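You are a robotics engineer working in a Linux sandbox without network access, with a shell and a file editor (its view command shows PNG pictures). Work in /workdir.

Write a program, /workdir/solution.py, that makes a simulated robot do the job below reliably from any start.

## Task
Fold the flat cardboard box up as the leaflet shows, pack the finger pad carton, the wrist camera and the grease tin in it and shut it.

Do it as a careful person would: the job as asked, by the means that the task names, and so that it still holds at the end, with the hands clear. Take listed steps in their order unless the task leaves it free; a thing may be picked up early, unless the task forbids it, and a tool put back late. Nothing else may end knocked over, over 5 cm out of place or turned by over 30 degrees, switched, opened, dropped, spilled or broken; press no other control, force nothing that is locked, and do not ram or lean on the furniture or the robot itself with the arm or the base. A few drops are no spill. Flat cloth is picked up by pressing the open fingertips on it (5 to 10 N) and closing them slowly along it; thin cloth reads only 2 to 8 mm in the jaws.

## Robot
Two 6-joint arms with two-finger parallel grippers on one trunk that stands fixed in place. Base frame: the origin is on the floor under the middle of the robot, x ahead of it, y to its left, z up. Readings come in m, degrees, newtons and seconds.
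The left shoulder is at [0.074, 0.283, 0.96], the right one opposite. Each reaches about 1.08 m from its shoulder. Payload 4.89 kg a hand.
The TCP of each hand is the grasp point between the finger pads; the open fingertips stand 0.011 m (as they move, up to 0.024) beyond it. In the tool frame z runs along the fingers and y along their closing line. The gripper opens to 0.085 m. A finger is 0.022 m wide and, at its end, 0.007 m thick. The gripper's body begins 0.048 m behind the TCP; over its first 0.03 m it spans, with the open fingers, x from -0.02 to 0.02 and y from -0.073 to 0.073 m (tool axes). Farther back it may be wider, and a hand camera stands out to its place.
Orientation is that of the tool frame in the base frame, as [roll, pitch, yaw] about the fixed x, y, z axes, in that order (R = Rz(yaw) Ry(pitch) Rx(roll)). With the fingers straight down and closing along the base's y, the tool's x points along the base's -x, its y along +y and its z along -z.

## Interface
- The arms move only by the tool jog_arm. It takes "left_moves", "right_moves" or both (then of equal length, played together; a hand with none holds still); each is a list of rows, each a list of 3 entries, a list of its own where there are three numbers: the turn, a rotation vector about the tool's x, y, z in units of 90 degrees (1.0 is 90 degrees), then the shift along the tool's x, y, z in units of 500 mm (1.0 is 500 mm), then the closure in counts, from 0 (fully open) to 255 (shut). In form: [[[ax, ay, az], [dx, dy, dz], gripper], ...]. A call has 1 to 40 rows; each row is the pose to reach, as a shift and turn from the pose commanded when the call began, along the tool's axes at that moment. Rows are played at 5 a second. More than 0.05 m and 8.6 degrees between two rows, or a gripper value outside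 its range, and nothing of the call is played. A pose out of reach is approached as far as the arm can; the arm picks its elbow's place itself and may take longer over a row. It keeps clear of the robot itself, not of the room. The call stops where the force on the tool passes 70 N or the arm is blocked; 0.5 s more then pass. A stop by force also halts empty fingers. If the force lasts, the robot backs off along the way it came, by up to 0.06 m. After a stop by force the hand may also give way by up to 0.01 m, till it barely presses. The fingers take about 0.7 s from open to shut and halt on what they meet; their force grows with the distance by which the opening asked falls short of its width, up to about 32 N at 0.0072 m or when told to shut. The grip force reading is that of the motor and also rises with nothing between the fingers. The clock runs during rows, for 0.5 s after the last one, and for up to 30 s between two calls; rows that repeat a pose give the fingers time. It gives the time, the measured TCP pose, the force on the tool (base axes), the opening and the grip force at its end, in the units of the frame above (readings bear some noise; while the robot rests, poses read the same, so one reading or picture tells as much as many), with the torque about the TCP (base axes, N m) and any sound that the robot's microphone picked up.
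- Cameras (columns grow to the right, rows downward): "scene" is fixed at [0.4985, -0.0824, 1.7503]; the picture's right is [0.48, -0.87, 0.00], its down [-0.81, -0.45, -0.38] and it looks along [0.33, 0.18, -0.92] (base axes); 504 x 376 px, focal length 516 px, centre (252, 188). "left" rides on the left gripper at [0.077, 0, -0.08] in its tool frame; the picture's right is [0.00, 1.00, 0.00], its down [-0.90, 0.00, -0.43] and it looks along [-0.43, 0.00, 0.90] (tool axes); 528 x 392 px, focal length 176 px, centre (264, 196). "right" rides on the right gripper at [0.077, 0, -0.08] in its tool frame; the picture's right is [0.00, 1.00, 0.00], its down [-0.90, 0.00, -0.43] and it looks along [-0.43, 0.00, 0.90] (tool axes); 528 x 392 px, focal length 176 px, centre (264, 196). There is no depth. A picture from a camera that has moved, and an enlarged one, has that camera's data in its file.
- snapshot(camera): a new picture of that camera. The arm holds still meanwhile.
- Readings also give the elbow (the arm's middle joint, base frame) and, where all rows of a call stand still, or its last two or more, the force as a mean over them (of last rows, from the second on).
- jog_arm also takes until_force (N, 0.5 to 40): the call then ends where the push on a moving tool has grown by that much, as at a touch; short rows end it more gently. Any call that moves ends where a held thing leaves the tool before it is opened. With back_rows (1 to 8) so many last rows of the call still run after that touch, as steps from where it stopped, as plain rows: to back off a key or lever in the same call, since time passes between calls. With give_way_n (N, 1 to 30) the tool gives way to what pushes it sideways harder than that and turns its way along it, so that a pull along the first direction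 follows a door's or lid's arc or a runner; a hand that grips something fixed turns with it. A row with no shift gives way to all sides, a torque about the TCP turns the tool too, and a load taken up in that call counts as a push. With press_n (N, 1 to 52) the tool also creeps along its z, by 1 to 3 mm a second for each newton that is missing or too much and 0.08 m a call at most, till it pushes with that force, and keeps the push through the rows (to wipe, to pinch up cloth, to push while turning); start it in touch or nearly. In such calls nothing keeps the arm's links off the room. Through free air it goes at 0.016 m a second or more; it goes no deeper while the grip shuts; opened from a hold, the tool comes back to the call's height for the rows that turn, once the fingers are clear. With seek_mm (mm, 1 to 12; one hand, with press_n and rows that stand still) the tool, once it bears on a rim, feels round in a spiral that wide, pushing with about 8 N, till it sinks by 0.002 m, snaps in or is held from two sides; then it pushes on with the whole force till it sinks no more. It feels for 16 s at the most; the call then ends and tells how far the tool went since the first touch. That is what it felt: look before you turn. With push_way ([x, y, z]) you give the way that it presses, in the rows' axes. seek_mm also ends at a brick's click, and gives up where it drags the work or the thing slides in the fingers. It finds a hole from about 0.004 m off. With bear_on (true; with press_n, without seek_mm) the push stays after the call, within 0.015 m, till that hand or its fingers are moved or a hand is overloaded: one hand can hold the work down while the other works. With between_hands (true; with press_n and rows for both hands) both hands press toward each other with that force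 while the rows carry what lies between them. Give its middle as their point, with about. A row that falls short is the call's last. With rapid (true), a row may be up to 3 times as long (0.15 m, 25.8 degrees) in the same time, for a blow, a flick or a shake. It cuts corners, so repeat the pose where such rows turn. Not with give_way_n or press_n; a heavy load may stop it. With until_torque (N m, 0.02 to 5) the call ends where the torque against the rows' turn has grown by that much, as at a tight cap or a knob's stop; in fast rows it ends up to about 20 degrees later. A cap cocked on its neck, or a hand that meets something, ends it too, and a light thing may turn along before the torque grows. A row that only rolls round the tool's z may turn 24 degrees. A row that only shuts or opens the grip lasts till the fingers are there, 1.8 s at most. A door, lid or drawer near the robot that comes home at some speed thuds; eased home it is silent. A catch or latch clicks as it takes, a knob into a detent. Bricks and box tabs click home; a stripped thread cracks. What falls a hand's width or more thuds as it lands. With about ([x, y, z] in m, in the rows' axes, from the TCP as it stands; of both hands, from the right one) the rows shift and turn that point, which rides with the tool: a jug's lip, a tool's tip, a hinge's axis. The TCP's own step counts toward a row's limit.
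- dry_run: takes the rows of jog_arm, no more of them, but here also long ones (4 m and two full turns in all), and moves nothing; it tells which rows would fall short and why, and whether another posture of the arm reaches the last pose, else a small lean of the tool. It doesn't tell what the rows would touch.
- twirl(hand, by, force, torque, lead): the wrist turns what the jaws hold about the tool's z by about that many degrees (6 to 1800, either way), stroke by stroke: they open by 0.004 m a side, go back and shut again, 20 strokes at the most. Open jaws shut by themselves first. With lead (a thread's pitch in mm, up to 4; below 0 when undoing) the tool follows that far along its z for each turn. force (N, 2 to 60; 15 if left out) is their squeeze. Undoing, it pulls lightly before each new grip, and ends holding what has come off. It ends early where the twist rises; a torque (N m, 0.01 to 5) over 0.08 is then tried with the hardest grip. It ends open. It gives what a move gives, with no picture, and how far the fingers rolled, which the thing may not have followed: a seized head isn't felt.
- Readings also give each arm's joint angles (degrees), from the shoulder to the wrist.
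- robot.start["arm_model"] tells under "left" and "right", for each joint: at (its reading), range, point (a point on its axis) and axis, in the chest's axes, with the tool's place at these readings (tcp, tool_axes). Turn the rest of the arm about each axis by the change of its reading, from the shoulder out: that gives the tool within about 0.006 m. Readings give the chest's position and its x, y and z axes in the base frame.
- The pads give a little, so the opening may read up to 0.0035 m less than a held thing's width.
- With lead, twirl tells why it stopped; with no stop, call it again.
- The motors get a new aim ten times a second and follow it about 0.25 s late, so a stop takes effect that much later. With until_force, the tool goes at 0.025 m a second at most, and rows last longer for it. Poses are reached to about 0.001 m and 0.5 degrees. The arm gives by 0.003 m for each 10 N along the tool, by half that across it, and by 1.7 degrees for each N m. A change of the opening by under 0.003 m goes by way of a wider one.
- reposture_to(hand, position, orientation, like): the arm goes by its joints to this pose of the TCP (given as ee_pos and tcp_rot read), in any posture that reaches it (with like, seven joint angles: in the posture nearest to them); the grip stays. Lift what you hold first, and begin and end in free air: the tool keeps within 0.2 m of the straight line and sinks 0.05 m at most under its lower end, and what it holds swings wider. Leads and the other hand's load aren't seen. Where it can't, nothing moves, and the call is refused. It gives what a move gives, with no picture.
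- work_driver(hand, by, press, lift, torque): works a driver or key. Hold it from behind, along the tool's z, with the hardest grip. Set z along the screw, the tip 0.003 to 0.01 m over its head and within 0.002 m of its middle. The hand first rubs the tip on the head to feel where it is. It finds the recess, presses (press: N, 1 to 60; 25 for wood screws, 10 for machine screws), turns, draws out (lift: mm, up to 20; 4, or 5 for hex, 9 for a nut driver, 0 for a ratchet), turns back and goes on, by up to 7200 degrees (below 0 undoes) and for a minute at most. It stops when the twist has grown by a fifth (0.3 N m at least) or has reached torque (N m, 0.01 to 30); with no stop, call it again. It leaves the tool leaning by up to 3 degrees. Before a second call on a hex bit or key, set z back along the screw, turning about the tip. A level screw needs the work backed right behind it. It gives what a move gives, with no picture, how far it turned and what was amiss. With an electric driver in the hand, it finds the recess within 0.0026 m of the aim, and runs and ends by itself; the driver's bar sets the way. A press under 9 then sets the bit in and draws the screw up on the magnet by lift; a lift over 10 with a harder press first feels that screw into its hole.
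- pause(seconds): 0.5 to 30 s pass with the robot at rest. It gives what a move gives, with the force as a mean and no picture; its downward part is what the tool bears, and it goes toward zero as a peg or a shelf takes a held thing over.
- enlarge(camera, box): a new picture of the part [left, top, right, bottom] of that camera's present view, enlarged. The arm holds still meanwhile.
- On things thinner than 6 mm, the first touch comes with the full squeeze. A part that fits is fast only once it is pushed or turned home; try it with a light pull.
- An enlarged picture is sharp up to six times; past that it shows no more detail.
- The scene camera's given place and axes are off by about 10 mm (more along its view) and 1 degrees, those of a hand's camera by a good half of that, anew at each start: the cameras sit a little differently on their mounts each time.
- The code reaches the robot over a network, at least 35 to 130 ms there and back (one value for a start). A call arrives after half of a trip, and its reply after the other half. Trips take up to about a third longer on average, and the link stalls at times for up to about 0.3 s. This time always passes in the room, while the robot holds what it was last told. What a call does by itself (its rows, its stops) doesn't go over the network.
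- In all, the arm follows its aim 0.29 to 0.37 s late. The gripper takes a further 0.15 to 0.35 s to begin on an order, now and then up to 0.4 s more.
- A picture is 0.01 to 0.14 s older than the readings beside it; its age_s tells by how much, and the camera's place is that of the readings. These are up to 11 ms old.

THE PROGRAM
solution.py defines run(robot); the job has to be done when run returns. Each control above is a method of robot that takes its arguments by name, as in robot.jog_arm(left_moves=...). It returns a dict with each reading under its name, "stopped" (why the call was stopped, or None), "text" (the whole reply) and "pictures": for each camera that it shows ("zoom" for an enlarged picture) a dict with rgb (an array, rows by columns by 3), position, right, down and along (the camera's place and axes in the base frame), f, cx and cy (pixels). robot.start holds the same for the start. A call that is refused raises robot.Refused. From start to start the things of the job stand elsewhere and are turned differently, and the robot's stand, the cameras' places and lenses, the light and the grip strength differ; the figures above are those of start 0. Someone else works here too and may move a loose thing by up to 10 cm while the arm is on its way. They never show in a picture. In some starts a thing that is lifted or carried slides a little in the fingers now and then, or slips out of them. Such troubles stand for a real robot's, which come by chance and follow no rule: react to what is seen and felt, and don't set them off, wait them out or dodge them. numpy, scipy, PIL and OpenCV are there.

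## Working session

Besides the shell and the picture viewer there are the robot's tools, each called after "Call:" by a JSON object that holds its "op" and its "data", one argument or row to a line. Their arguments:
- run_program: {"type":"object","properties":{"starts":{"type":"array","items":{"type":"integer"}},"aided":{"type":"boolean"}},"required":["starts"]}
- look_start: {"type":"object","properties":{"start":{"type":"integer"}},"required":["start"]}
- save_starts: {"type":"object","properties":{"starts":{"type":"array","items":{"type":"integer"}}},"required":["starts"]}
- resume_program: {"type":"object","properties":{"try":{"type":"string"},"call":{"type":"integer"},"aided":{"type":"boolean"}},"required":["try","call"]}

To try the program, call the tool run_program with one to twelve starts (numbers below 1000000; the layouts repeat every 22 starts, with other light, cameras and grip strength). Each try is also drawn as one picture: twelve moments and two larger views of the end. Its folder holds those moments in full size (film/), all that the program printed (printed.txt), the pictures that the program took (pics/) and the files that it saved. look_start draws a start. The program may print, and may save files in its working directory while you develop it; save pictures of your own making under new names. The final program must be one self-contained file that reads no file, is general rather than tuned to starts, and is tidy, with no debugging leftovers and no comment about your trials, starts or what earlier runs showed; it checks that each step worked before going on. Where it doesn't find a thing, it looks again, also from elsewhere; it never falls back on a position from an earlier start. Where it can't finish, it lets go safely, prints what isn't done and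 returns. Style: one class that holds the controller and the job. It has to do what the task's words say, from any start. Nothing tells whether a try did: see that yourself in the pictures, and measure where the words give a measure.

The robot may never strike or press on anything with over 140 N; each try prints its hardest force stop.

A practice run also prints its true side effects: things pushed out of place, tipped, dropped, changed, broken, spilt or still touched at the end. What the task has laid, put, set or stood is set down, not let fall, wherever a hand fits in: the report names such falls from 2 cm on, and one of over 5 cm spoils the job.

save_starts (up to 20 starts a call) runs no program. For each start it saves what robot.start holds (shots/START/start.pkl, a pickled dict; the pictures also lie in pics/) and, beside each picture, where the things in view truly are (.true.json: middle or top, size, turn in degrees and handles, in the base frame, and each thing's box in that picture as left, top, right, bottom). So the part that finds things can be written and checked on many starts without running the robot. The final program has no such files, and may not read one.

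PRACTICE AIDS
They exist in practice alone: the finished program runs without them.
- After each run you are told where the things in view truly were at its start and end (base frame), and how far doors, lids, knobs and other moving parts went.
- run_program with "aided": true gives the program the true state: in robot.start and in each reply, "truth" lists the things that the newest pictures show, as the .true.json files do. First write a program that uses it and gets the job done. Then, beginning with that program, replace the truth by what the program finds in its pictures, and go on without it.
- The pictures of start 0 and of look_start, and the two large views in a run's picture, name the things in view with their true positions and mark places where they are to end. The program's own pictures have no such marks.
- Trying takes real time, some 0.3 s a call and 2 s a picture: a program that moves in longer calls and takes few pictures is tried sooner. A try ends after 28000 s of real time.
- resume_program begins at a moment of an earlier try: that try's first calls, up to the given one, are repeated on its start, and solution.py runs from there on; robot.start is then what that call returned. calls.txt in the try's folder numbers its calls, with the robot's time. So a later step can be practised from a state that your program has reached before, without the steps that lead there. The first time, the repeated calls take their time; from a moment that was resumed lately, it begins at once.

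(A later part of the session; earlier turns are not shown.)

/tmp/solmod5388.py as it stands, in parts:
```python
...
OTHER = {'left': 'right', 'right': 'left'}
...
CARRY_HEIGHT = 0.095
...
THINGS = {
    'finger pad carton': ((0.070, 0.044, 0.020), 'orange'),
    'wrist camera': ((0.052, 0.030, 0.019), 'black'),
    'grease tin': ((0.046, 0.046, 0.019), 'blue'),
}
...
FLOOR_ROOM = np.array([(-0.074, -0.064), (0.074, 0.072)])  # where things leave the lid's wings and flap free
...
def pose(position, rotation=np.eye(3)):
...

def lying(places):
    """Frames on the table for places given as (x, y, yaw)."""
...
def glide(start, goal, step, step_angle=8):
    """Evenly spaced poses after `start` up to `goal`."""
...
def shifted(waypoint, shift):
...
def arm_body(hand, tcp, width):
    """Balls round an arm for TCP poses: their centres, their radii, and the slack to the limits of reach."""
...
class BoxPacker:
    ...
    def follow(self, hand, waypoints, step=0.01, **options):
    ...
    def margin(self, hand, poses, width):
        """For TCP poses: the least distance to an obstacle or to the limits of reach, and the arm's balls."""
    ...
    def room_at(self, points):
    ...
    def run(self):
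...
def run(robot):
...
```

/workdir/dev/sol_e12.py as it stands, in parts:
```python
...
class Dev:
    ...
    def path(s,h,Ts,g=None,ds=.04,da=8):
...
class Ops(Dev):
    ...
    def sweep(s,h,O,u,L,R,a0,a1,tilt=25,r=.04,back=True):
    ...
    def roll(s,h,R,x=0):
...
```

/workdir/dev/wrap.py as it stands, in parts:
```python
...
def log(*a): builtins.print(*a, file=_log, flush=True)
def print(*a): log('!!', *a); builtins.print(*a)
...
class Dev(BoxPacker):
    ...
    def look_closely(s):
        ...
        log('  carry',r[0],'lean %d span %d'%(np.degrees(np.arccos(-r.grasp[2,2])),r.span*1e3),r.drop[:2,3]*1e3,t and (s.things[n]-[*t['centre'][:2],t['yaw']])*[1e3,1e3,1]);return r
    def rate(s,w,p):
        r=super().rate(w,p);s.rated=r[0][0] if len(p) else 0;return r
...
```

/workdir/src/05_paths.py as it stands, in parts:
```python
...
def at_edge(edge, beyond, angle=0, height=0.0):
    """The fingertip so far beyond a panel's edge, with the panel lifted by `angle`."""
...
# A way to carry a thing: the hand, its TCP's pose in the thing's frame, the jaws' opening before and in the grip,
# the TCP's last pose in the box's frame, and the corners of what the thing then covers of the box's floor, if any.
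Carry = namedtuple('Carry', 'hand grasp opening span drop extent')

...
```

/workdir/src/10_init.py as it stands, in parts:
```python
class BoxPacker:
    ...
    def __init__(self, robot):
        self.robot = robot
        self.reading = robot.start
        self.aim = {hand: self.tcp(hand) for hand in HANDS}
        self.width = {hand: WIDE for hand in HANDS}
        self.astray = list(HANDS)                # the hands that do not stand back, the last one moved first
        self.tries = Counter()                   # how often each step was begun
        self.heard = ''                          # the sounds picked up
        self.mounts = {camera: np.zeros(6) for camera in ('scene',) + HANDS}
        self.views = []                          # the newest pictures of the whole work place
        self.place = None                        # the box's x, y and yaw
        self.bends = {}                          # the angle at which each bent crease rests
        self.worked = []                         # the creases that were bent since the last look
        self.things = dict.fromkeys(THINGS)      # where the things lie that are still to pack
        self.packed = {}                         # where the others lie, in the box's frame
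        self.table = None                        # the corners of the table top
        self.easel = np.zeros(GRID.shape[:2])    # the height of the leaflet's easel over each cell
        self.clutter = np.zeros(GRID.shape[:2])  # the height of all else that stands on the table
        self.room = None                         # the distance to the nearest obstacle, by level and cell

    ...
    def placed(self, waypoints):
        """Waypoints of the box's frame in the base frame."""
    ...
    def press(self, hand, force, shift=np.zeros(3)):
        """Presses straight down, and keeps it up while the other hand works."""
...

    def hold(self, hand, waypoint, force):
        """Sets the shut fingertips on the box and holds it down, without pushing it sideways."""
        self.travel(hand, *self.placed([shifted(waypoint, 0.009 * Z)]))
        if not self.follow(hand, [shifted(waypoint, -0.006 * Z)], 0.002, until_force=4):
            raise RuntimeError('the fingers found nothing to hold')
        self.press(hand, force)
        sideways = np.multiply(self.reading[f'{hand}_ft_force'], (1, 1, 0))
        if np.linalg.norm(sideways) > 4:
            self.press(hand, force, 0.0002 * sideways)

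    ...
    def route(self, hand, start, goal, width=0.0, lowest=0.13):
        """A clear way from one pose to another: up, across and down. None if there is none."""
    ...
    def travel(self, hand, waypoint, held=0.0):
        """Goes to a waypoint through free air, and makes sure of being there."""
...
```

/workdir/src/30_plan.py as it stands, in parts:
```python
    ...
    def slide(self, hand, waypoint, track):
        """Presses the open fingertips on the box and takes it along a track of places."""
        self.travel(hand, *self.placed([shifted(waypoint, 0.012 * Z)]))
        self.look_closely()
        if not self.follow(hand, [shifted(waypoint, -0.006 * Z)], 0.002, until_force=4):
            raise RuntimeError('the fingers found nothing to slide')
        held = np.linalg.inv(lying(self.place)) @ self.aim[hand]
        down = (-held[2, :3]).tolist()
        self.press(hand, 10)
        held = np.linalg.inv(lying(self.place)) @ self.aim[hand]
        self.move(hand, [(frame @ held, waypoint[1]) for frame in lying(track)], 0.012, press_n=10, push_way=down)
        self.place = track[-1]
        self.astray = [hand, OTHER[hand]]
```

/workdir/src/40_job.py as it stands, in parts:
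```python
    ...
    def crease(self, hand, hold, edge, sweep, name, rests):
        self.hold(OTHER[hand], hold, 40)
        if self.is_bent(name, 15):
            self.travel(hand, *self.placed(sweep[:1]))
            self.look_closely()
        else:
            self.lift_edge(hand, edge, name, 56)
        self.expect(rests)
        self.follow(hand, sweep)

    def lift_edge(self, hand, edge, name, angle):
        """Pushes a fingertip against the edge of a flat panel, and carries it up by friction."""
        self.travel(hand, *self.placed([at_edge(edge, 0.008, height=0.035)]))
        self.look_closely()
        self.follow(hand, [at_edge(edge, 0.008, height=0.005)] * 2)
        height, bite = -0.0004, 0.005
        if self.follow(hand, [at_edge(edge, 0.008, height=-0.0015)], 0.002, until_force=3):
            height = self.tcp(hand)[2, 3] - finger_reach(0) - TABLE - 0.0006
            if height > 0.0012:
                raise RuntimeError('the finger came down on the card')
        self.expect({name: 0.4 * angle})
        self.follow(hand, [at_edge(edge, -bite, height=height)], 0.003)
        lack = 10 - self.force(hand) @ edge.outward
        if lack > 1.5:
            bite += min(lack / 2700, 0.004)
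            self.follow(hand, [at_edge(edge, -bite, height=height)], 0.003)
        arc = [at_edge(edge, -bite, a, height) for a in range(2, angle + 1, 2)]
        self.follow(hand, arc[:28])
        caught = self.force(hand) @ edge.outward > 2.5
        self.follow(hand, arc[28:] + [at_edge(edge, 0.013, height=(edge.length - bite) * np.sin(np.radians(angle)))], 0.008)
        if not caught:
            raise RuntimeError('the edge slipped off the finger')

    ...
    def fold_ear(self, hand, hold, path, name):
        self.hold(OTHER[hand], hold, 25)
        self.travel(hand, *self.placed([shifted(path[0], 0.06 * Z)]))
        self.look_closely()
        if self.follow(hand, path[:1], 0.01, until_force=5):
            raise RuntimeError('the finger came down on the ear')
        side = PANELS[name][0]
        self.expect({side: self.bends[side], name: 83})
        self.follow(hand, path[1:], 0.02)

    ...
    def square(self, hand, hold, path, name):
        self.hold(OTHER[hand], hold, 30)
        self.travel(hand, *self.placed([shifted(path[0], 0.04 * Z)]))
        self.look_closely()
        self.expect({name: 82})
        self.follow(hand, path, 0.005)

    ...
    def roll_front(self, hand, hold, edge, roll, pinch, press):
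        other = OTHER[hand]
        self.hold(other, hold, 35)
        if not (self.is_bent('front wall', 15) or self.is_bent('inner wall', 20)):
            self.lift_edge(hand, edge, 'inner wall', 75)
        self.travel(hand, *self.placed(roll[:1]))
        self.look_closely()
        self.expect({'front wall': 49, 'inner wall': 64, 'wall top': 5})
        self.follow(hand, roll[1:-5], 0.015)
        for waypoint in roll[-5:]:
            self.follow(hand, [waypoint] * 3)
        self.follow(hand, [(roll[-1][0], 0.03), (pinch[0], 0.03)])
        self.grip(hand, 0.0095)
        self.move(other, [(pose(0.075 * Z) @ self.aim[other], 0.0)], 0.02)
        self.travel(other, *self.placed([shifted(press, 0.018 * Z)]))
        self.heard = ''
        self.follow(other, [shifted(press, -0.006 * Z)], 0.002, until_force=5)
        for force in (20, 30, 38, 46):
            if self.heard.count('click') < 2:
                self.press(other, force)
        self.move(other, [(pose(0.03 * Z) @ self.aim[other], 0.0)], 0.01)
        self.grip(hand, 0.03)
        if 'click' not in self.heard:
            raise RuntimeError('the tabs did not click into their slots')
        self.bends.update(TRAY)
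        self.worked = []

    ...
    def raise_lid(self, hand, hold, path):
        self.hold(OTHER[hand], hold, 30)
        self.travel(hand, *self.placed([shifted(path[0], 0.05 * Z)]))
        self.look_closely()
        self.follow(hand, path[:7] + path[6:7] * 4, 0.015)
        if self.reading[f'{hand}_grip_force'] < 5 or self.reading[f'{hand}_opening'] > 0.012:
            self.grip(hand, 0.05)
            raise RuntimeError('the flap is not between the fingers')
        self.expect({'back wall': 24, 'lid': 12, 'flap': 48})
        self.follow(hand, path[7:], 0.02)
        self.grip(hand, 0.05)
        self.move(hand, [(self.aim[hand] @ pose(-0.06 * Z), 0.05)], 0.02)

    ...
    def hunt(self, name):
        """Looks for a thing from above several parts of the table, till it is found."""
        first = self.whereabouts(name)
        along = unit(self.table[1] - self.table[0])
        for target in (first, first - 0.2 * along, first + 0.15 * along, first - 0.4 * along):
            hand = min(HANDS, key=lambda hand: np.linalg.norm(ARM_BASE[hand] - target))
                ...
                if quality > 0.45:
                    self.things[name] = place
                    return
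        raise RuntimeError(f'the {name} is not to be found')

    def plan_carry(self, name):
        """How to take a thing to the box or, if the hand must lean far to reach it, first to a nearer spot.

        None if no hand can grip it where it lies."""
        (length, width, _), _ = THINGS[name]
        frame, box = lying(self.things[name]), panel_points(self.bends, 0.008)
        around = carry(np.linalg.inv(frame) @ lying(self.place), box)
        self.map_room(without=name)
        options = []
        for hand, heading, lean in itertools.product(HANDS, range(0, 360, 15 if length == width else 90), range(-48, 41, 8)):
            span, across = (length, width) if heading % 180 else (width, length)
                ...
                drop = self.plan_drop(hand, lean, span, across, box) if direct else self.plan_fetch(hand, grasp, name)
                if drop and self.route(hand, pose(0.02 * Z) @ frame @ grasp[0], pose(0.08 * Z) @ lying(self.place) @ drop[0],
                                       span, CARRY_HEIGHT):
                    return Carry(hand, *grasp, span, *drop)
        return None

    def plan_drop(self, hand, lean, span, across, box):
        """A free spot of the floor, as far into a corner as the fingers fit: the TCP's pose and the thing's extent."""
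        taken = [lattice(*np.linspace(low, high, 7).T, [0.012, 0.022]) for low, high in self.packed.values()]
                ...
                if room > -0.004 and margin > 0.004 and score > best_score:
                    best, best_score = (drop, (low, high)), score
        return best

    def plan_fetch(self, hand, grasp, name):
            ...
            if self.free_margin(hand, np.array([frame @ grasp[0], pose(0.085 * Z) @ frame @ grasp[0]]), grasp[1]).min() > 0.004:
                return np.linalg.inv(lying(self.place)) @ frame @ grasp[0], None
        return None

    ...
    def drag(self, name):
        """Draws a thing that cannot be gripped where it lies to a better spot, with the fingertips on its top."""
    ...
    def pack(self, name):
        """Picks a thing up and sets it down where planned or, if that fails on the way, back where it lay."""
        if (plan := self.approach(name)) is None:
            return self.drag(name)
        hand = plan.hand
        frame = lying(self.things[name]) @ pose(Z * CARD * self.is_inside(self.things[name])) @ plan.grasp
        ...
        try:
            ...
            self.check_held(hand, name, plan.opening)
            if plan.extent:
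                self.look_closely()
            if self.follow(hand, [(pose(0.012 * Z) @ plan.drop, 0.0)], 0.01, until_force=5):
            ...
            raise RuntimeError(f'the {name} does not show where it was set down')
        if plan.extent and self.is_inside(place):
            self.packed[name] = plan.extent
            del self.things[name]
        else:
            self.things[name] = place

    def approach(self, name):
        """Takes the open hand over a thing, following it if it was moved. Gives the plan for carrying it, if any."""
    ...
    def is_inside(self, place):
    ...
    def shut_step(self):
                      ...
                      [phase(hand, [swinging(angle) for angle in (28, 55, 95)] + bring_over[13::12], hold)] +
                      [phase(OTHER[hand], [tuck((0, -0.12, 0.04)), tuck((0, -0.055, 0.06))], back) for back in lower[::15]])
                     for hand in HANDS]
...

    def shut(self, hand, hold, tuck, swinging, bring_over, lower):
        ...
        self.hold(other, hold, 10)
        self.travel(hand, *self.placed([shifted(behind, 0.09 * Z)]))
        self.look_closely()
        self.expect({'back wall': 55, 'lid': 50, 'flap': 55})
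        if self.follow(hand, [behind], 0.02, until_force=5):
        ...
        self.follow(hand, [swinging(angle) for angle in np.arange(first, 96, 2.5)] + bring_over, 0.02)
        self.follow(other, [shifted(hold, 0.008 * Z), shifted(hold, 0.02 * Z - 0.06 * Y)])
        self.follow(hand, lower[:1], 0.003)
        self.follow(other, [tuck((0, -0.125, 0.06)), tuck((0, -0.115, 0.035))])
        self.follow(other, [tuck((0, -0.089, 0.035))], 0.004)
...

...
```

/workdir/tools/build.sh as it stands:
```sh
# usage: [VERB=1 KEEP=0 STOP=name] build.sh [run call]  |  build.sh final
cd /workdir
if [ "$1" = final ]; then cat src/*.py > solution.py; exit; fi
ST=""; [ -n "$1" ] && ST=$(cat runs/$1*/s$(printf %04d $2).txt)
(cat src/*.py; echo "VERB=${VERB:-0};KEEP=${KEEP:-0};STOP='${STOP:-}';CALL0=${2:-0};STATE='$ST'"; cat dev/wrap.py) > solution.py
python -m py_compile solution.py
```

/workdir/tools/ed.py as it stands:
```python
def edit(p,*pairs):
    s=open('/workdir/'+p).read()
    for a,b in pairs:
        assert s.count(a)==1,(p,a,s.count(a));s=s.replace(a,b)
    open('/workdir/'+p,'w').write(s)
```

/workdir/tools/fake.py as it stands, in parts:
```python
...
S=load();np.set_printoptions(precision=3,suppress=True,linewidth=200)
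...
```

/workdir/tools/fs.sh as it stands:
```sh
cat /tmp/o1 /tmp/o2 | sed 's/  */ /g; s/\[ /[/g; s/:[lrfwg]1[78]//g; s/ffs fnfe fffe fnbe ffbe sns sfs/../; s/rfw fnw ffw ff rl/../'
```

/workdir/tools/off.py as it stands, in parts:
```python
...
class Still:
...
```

View /tmp/a.png

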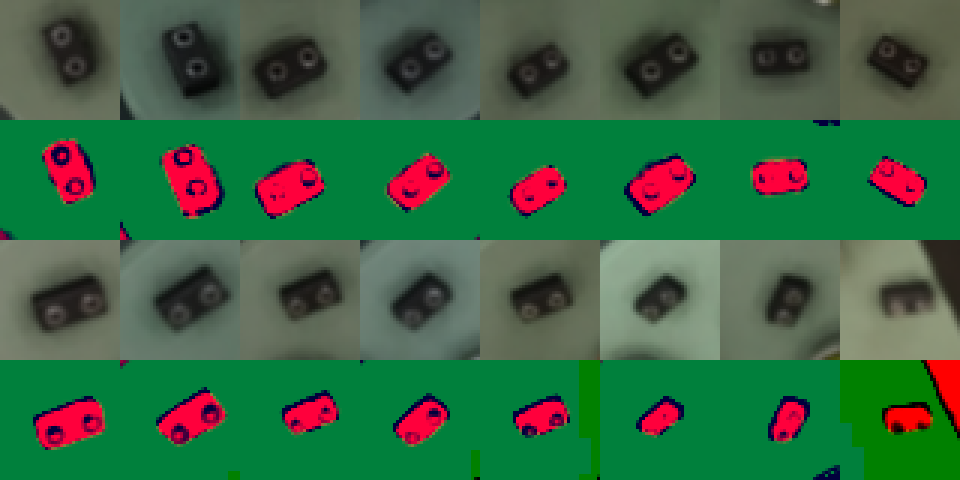

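```bash
cd /workdir; rm -f /tmp/sv*.pkl; export OMP_NUM_THREADS=1; (python tools/fake.py 0 1 2 3 4 5 6 7 8 9 > /tmp/o1 2>&1 &) ; timeout 570 python tools/fake.py 10 11 12 13 14 15 16 17 18 19 > /tmp/o2 2>&1; sleep 5; sh tools/fs.sh
```

```text
0 fns [slide l [-8 0 8]] .. .. pfpc (l 23 44 [-40 43]) pwc DRAG (r 23 [-140. 0. 0.]) pwc (r 0 30 [48 44]) pgt (r 0 46 [48 -28]) sl 313 72s
1 fns [slide l [-12 2 0]] .. .. pfpc (r 23 70 [43 28]) pwc (r 8 52 [-32 54]) pgt (r 0 46 [-48 -28]) sl 307 58s
2 fns [slide l [-14 -6 -8]] .. .. pfpc (r 0 44 [-40 36]) pwc DRAG (r 39 [-174. 47. 0.]) pwc (r 0 30 [48 44]) pgt (r 0 46 [48 -28]) sl 314 72s
3 fns [slide l [-10 -2 -8]] ffs fnfe fffe:l16 fnbe ffbe sns sfs .. pfpc (r 31 44 [-67 -244]) pfpc (r 0 44 [-40 36]) pwc (r 0 30 [48 44]) pgt DRAG (r 48 [-174. -47. -0.]) pgt (r 0 46 [48 -28]) sl ![-20. 46.] 331 79s
4 fns [slide l [-6 -2 -16]] .. .. pfpc DRAG (r 39 [-156. 90. 0.]) ![-17. 217.] pfpc (l 8 44 [-40 34]) pwc (r 0 30 [48 44]) pgt (r 8 46 [46 -28]) sl 313 64s
5 fns [slide l [-6 -2 8]] .. rfw fnw ffw [slide l [2 0 -16]] ff rl pfpc (l 0 44 [-40 36]) pwc (l 0 30 [48 44]) pgt (l 15 46 [52 -28]) sl 314 111s
6 fns [slide l [-8 -4 -8]] .. .. pfpc (r 0 44 [-40 36]) pwc (r 0 30 [48 44]) pgt (r 8 46 [50 -28]) sl 306 79s
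10 fns .. rfw fnw [slide l [0 0 8]] ffw ff rl pfpc (r 0 44 [-40 36]) pwc (r 0 30 [48 44]) pgt (r 23 46 [41 -28]) sl 305 60s
11 fns [slide l [-6 -6 -16]] ffs:l13 fnfe fffe fnbe ffbe sns sfs rfw fnw ffw [slide l [2 0 -8]] ff rl pfpc (l 15 44 [-40 41]) pwc (l 0 30 [48 44]) pgt (l 0 46 [48 -28]) sl 314 58s
12 fns [slide l [-10 -4 0]] .. .. pfpc (r 15 44 [-40 31]) pwc (r 8 30 [50 44]) pgt (r 15 46 [52 -28]) sl 304 62s
13 [slide l [-4 14 0]] fns .. .. pfpc (r 0 44 [-40 36]) pwc (r 0 30 [48 44]) pgt (r 0 46 [48 -28]) sl 306 67s
14 fns [slide l [-4 -8 -8]] .. .. pfpc (l 8 44 [-40 38]) pwc (l 23 30 [56 44]) pgt (l 15 46 [44 -28]) sl 304 64s
15 fns ffs:l3 fnfe fffe fnbe ffbe:l13 sns sfs rfw fnw ffw:l9 ff rl pfpc (r 8 44 [-40 38]) pwc (l 0 30 [48 44]) pgt (r 0 46 [48 -28]) sl 296 52s
16 fns [slide l [-6 -2 0]] .. .. pfpc (r 0 44 [-40 36]) pwc (r 0 30 [48 44]) pgt (l 0 46 [48 -28]) sl 306 82s
17 fns .. [slide l [0 0 -8]] .. pfpc (r 0 44 [-40 36]) pwc (r 0 30 [48 44]) pgt (l 15 46 [52 -28]) sl 305 66s
```

```bash
cd /workdir && export OMP_NUM_THREADS=1; cat > /tmp/t3.py <<'E'
import sys;sys.path.insert(0,'tools')
from fake import *
import traceback
class F(Fake):
    def move(s,h,wps,step=.04,**o):
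        last=s.aim[h];P=[]
        for f,w in wps: P+=S.glide(last,f,max(step,.02));last=f
        P=np.array(P);m,(c,r)=s.margin(h,P,s.width[h])
        if m.min()<-.004:
            i=m.argmin();print([(f.name,f.lineno) for f in traceback.extract_stack()[-4:-1]],h,i,len(P),m[i],'slack',S.arm_body(h,P[i],0.)[2],'ball',(s.room_at(c[i])-r).argmin(),(s.room_at(c[i])-r).min(),P[i][:3,3],P[i][:3,2])
        return super().move(h,wps,step,**o)
for n in map(int,sys.argv[1:]):
    r=Still(n);r.Refused=KeyboardInterrupt;b=F(r);b.log=[];b.start_n=n;b.n=0;b.worst=np.ones(2);b.run()
E
python /tmp/t3.py 3; sh tools/fs.sh | grep "^\(7\|8\|9\|18\|19\) "
```

```text
[('attempt', 1495), ('shut', 1449), ('follow', 486)] right 4 5 -0.019873258347411493 slack -0.019873258347411493 ball 9 0.15595094573497773 [ 0.804 -0.027  0.836] [-0.472  0.325 -0.819]
The box is folded, packed and shut.
7 fns [slide l [-10 0 -48]] .. rfw fnw ffw:l8 ff:l9 rl pfpc (r 0 44 [-40 36]) pwc (l 0 30 [48 44]) pgt (l 15 46 [44 -28]) sl 305 66s
```

```bash
cd /workdir && cat > /tmp/e.py <<'E'
import sys;sys.path.insert(0,'tools')
from ed import edit
edit('src/40_job.py',
("""        self.follow(other, [shifted(hold, 0.008 * Z), shifted(hold, 0.02 * Z - 0.06 * Y)])
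""","""        self.follow(other, [shifted(hold, 0.008 * Z), shifted(hold, 0.01 * Z - 0.02 * Y), tuck((0, -0.135, 0.06))])
"""),
("[tuck((0, -0.125, 0.06)), tuck((0, -0.115, 0.035))])","[tuck((0, -0.115, 0.035))])"),
("[tuck((0, -0.12, 0.04)), tuck((0, -0.055, 0.06))]","[tuck((0, -0.13, 0.05)), tuck((0, -0.055, 0.06))]"))
E
python /tmp/e.py; sleep 200; sh tools/fs.sh | grep "^\(7\|8\|9\|18\|19\) "; ps aux | grep fake | head -3
```

```text
7 fns [slide l [-10 0 -48]] .. rfw fnw ffw:l8 ff:l9 rl pfpc (r 0 44 [-40 36]) pwc (l 0 30 [48 44]) pgt (l 15 46 [44 -28]) sl 305 66s
8 fns [slide l [-6 -6 -8]] .. .. pfpc (r 0 44 [-40 36]) pwc (r 0 30 [48 44]) pgt (r 23 46 [55 -28]) sl 305 64s
9 fns [slide l [-12 0 -8]] .. .. pfpc (r 0 44 [-40 36]) pwc (r 0 30 [48 44]) pgt (r 0 46 [48 -28]) sl 306 64s
agent     5468  0.0  0.0   4320  2696 ?        S    22:17   0:00 grep fake
```

```bash
cd /workdir && cat > /tmp/e.py <<'E'
import sys;sys.path.insert(0,'tools')
from ed import edit
edit('src/10_init.py',
("""    def hold(self, hand, waypoint, force):
        \"\"\"Sets the shut fingertips on the box and holds it down, without pushing it sideways.\"\"\"
        self.travel(hand, *self.placed([shifted(waypoint, 0.009 * Z)]))
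        if not self.follow(hand, [shifted(waypoint, -0.006 * Z)], 0.002, until_force=4):
            raise RuntimeError('the fingers found nothing to hold')
        self.press(hand, force)
""","""    def hover(self, hand, waypoint, height):
        \"\"\"Goes to a height over a waypoint of the box, and makes sure that the box is still there.\"\"\"
        self.travel(hand, *self.placed([shifted(waypoint, height * Z)]))
        self.look_closely()

    def touch(self, hand, waypoint):
        \"\"\"Sets the fingertips on the box.\"\"\"
        self.hover(hand, waypoint, 0.07)
        self.follow(hand, [shifted(waypoint, 0.009 * Z)], 0.015)
        if not self.follow(hand, [shifted(waypoint, -0.006 * Z)], 0.002, until_force=4):
            raise RuntimeError('the fingers do not feel the box')

    def hold(self, hand, waypoint, force):
        \"\"\"Holds the box down, without pushing it sideways.\"\"\"
        self.touch(hand, waypoint)
        self.press(hand, force)
"""),
("        self.packed = {}                         # where the others lie, in the box's frame","        self.packed = {}                         # the corners of what the others cover of the box's floor"))
edit('src/30_plan.py',
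("""        self.travel(hand, *self.placed([shifted(waypoint, 0.012 * Z)]))
        self.look_closely()
        if not self.follow(hand, [shifted(waypoint, -0.006 * Z)], 0.002, until_force=4):
            raise RuntimeError('the fingers found nothing to slide')
        held = np.linalg.inv(lying(self.place)) @ self.aim[hand]
        down = (-held[2, :3]).tolist()
        self.press(hand, 10)
        held = np.linalg.inv(lying(self.place)) @ self.aim[hand]
        self.move(hand, [(frame @ held, waypoint[1]) for frame in lying(track)], 0.012, press_n=10, push_way=down)
""","""        self.touch(hand, waypoint)
        self.press(hand, 10)
        held = np.linalg.inv(lying(self.place)) @ self.aim[hand]
        self.move(hand, [(frame @ held, waypoint[1]) for frame in lying(track[1:])], 0.012,
                  press_n=10, push_way=(-held[2, :3]).tolist())
"""),
("        self.astray = [hand, OTHER[hand]]\n","        self.astray = [hand, OTHER[hand]]\n"))
edit('src/40_job.py',
("""            self.travel(hand, *self.placed(sweep[:1]))
            self.look_closely()
""","""            self.hover(hand, sweep[0], 0)
"""),
("""        self.travel(hand, *self.placed([at_edge(edge, 0.008, height=0.035)]))
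        self.look_closely()
""","""        self.hover(hand, at_edge(edge, 0.008), 0.035)
"""),
("""        self.travel(hand, *self.placed([shifted(path[0], 0.06 * Z)]))
        self.look_closely()
""","""        self.hover(hand, path[0], 0.06)
"""),
("""        self.travel(hand, *self.placed([shifted(path[0], 0.04 * Z)]))
        self.look_closely()
""","""        self.hover(hand, path[0], 0.04)
"""),
("""        self.travel(hand, *self.placed(roll[:1]))
        self.look_closely()
""","""        self.hover(hand, roll[0], 0)
"""),
("""        self.travel(hand, *self.placed([shifted(path[0], 0.05 * Z)]))
        self.look_closely()
""","""        self.hover(hand, path[0], 0.05)
"""),
("""        self.travel(hand, *self.placed([shifted(behind, 0.09 * Z)]))
        self.look_closely()
""","""        self.hover(hand, behind, 0.09)
"""),
("""        self.follow(other, [shifted(press, -0.006 * Z)], 0.002, until_force=5)
        for force in (20, 30, 38, 46):
            if self.heard.count('click') < 2:
""","""        touched = self.follow(other, [shifted(press, -0.006 * Z)], 0.002, until_force=5)
        for force in (20, 30, 38, 46):
            if touched and self.heard.count('click') < 2:
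"""),
("""                if drop and self.route(hand, pose(0.02 * Z) @ frame @ grasp[0], pose(0.08 * Z) @ lying(self.place) @ drop[0],
                                       span, CARRY_HEIGHT):
                    return Carry(hand, *grasp, span, *drop)
""","""                if drop is not None and self.route(hand, pose(0.02 * Z) @ frame @ grasp[0],
                                                   pose(0.08 * Z) @ lying(self.place) @ drop, span, CARRY_HEIGHT):
                    return Carry(hand, *grasp, span, drop, direct)
"""),
("\"\"\"A free spot of the floor, as far into a corner as the fingers fit: the TCP's pose and the thing's extent.\"\"\"","\"\"\"The TCP's pose for setting a thing down on a free spot of the floor, as far into a corner as the fingers fit.\"\"\""),
("best, best_score = (drop, (low, high)), score","best, best_score = drop, score"),
("return np.linalg.inv(lying(self.place)) @ frame @ grasp[0], None","return np.linalg.inv(lying(self.place)) @ frame @ grasp[0]"),
("""        if (plan := self.approach(name)) is None:
            return self.drag(name)
""","""        if (plan := self.approach(name)) is None:
            return self.note_packed(name) or self.drag(name)
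"""),
("            if plan.extent:\n","            if plan.direct:\n"),
("""        if plan.extent and self.is_inside(place):
            self.packed[name] = plan.extent
            del self.things[name]
        else:
            self.things[name] = place
""","""        self.things[name] = place
        self.note_packed(name)

    def note_packed(self, name):
        \"\"\"Counts a thing as packed, and tells so, if it lies on the box's floor out of the way of the wings and flap.\"\"\"
        length, width, _ = THINGS[name][0]
        frame = np.linalg.inv(lying(self.place)) @ lying(self.things[name])
        half = abs(frame[:2, :2]) @ (length / 2, width / 2) if length > width else width / 2
        low, high = frame[:2, 3] - half, frame[:2, 3] + half
        if (low > FLOOR_ROOM[0] - 0.007).all() and (high < FLOOR_ROOM[1] + 0.007).all():
            self.packed[name] = low, high
            del self.things[name]
        return name in self.packed
"""))
edit('src/05_paths.py',
("# the TCP's last pose in the box's frame, and the corners of what the thing then covers of the box's floor, if any.\nCarry = namedtuple('Carry', 'hand grasp opening span drop extent')",
 "# the TCP's last pose in the box's frame, and whether that is in the box.\nCarry = namedtuple('Carry', 'hand grasp opening span drop direct')"))
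edit('dev/wrap.py',("    def rate(s,w,p):","    def note_packed(s,n):\n        r=super().note_packed(n);log('  packed',r and np.ravel(s.packed[n])*1e3);return r\n    def rate(s,w,p):"))
E
python /tmp/e.py; export OMP_NUM_THREADS=1; (python tools/fake.py 3 18 > /tmp/o1 2>&1 &) ; timeout 570 python tools/fake.py 19 7 > /tmp/o2 2>&1; sleep 25; sh tools/fs.sh
```

```text
3 fns [slide l [-10 -2 -8]] ffs fnfe fffe:l16 fnbe ffbe sns sfs .. pfpc (r 31 44 [-67 -244]) pfpc (r 0 44 [-40 36]) pwc (r 0 30 [48 44]) pgt DRAG (r 48 [-174. -47. -0.]) pgt (r 0 46 [48 -28]) sl 346 71s
18 fns:r15 [slide l [-8 -8 -16]] .. .. pfpc (l 0 44 [-40 36]) pwc (r 0 30 [-48 -36]) pgt (l 39 46 [190 -140]) pgt (l 0 46 [48 36]) sl 338 56s
19 fns [slide l [0 8 0]] .. rfw fnw ffw:l16 ff rl pfpc (r 0 44 [-40 36]) pwc (r 0 30 [48 44]) pgt (r 0 46 [48 -28]) sl 321 70s
7 fns [slide l [-10 0 -48]] .. rfw fnw ffw:l8 ff:l9 rl pfpc (r 0 44 [-40 36]) pwc (l 0 30 [48 44]) pgt (l 15 46 [44 -28]) sl 320 44s
```

```bash
cd /workdir && VERB=1 KEEP=2 sh tools/build.sh && cp -r src /tmp/src_033 && (nohup sh -c 'for i in $(seq 1 1200); do free -m | awk "/Mem/{print \$3}"; sleep 5; done' > /tmp/mem.txt 2>&1 &) ; df -h /workdir | tail -1
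```

```text
/dev/vda        252G  2.3G   79G   3% /
```

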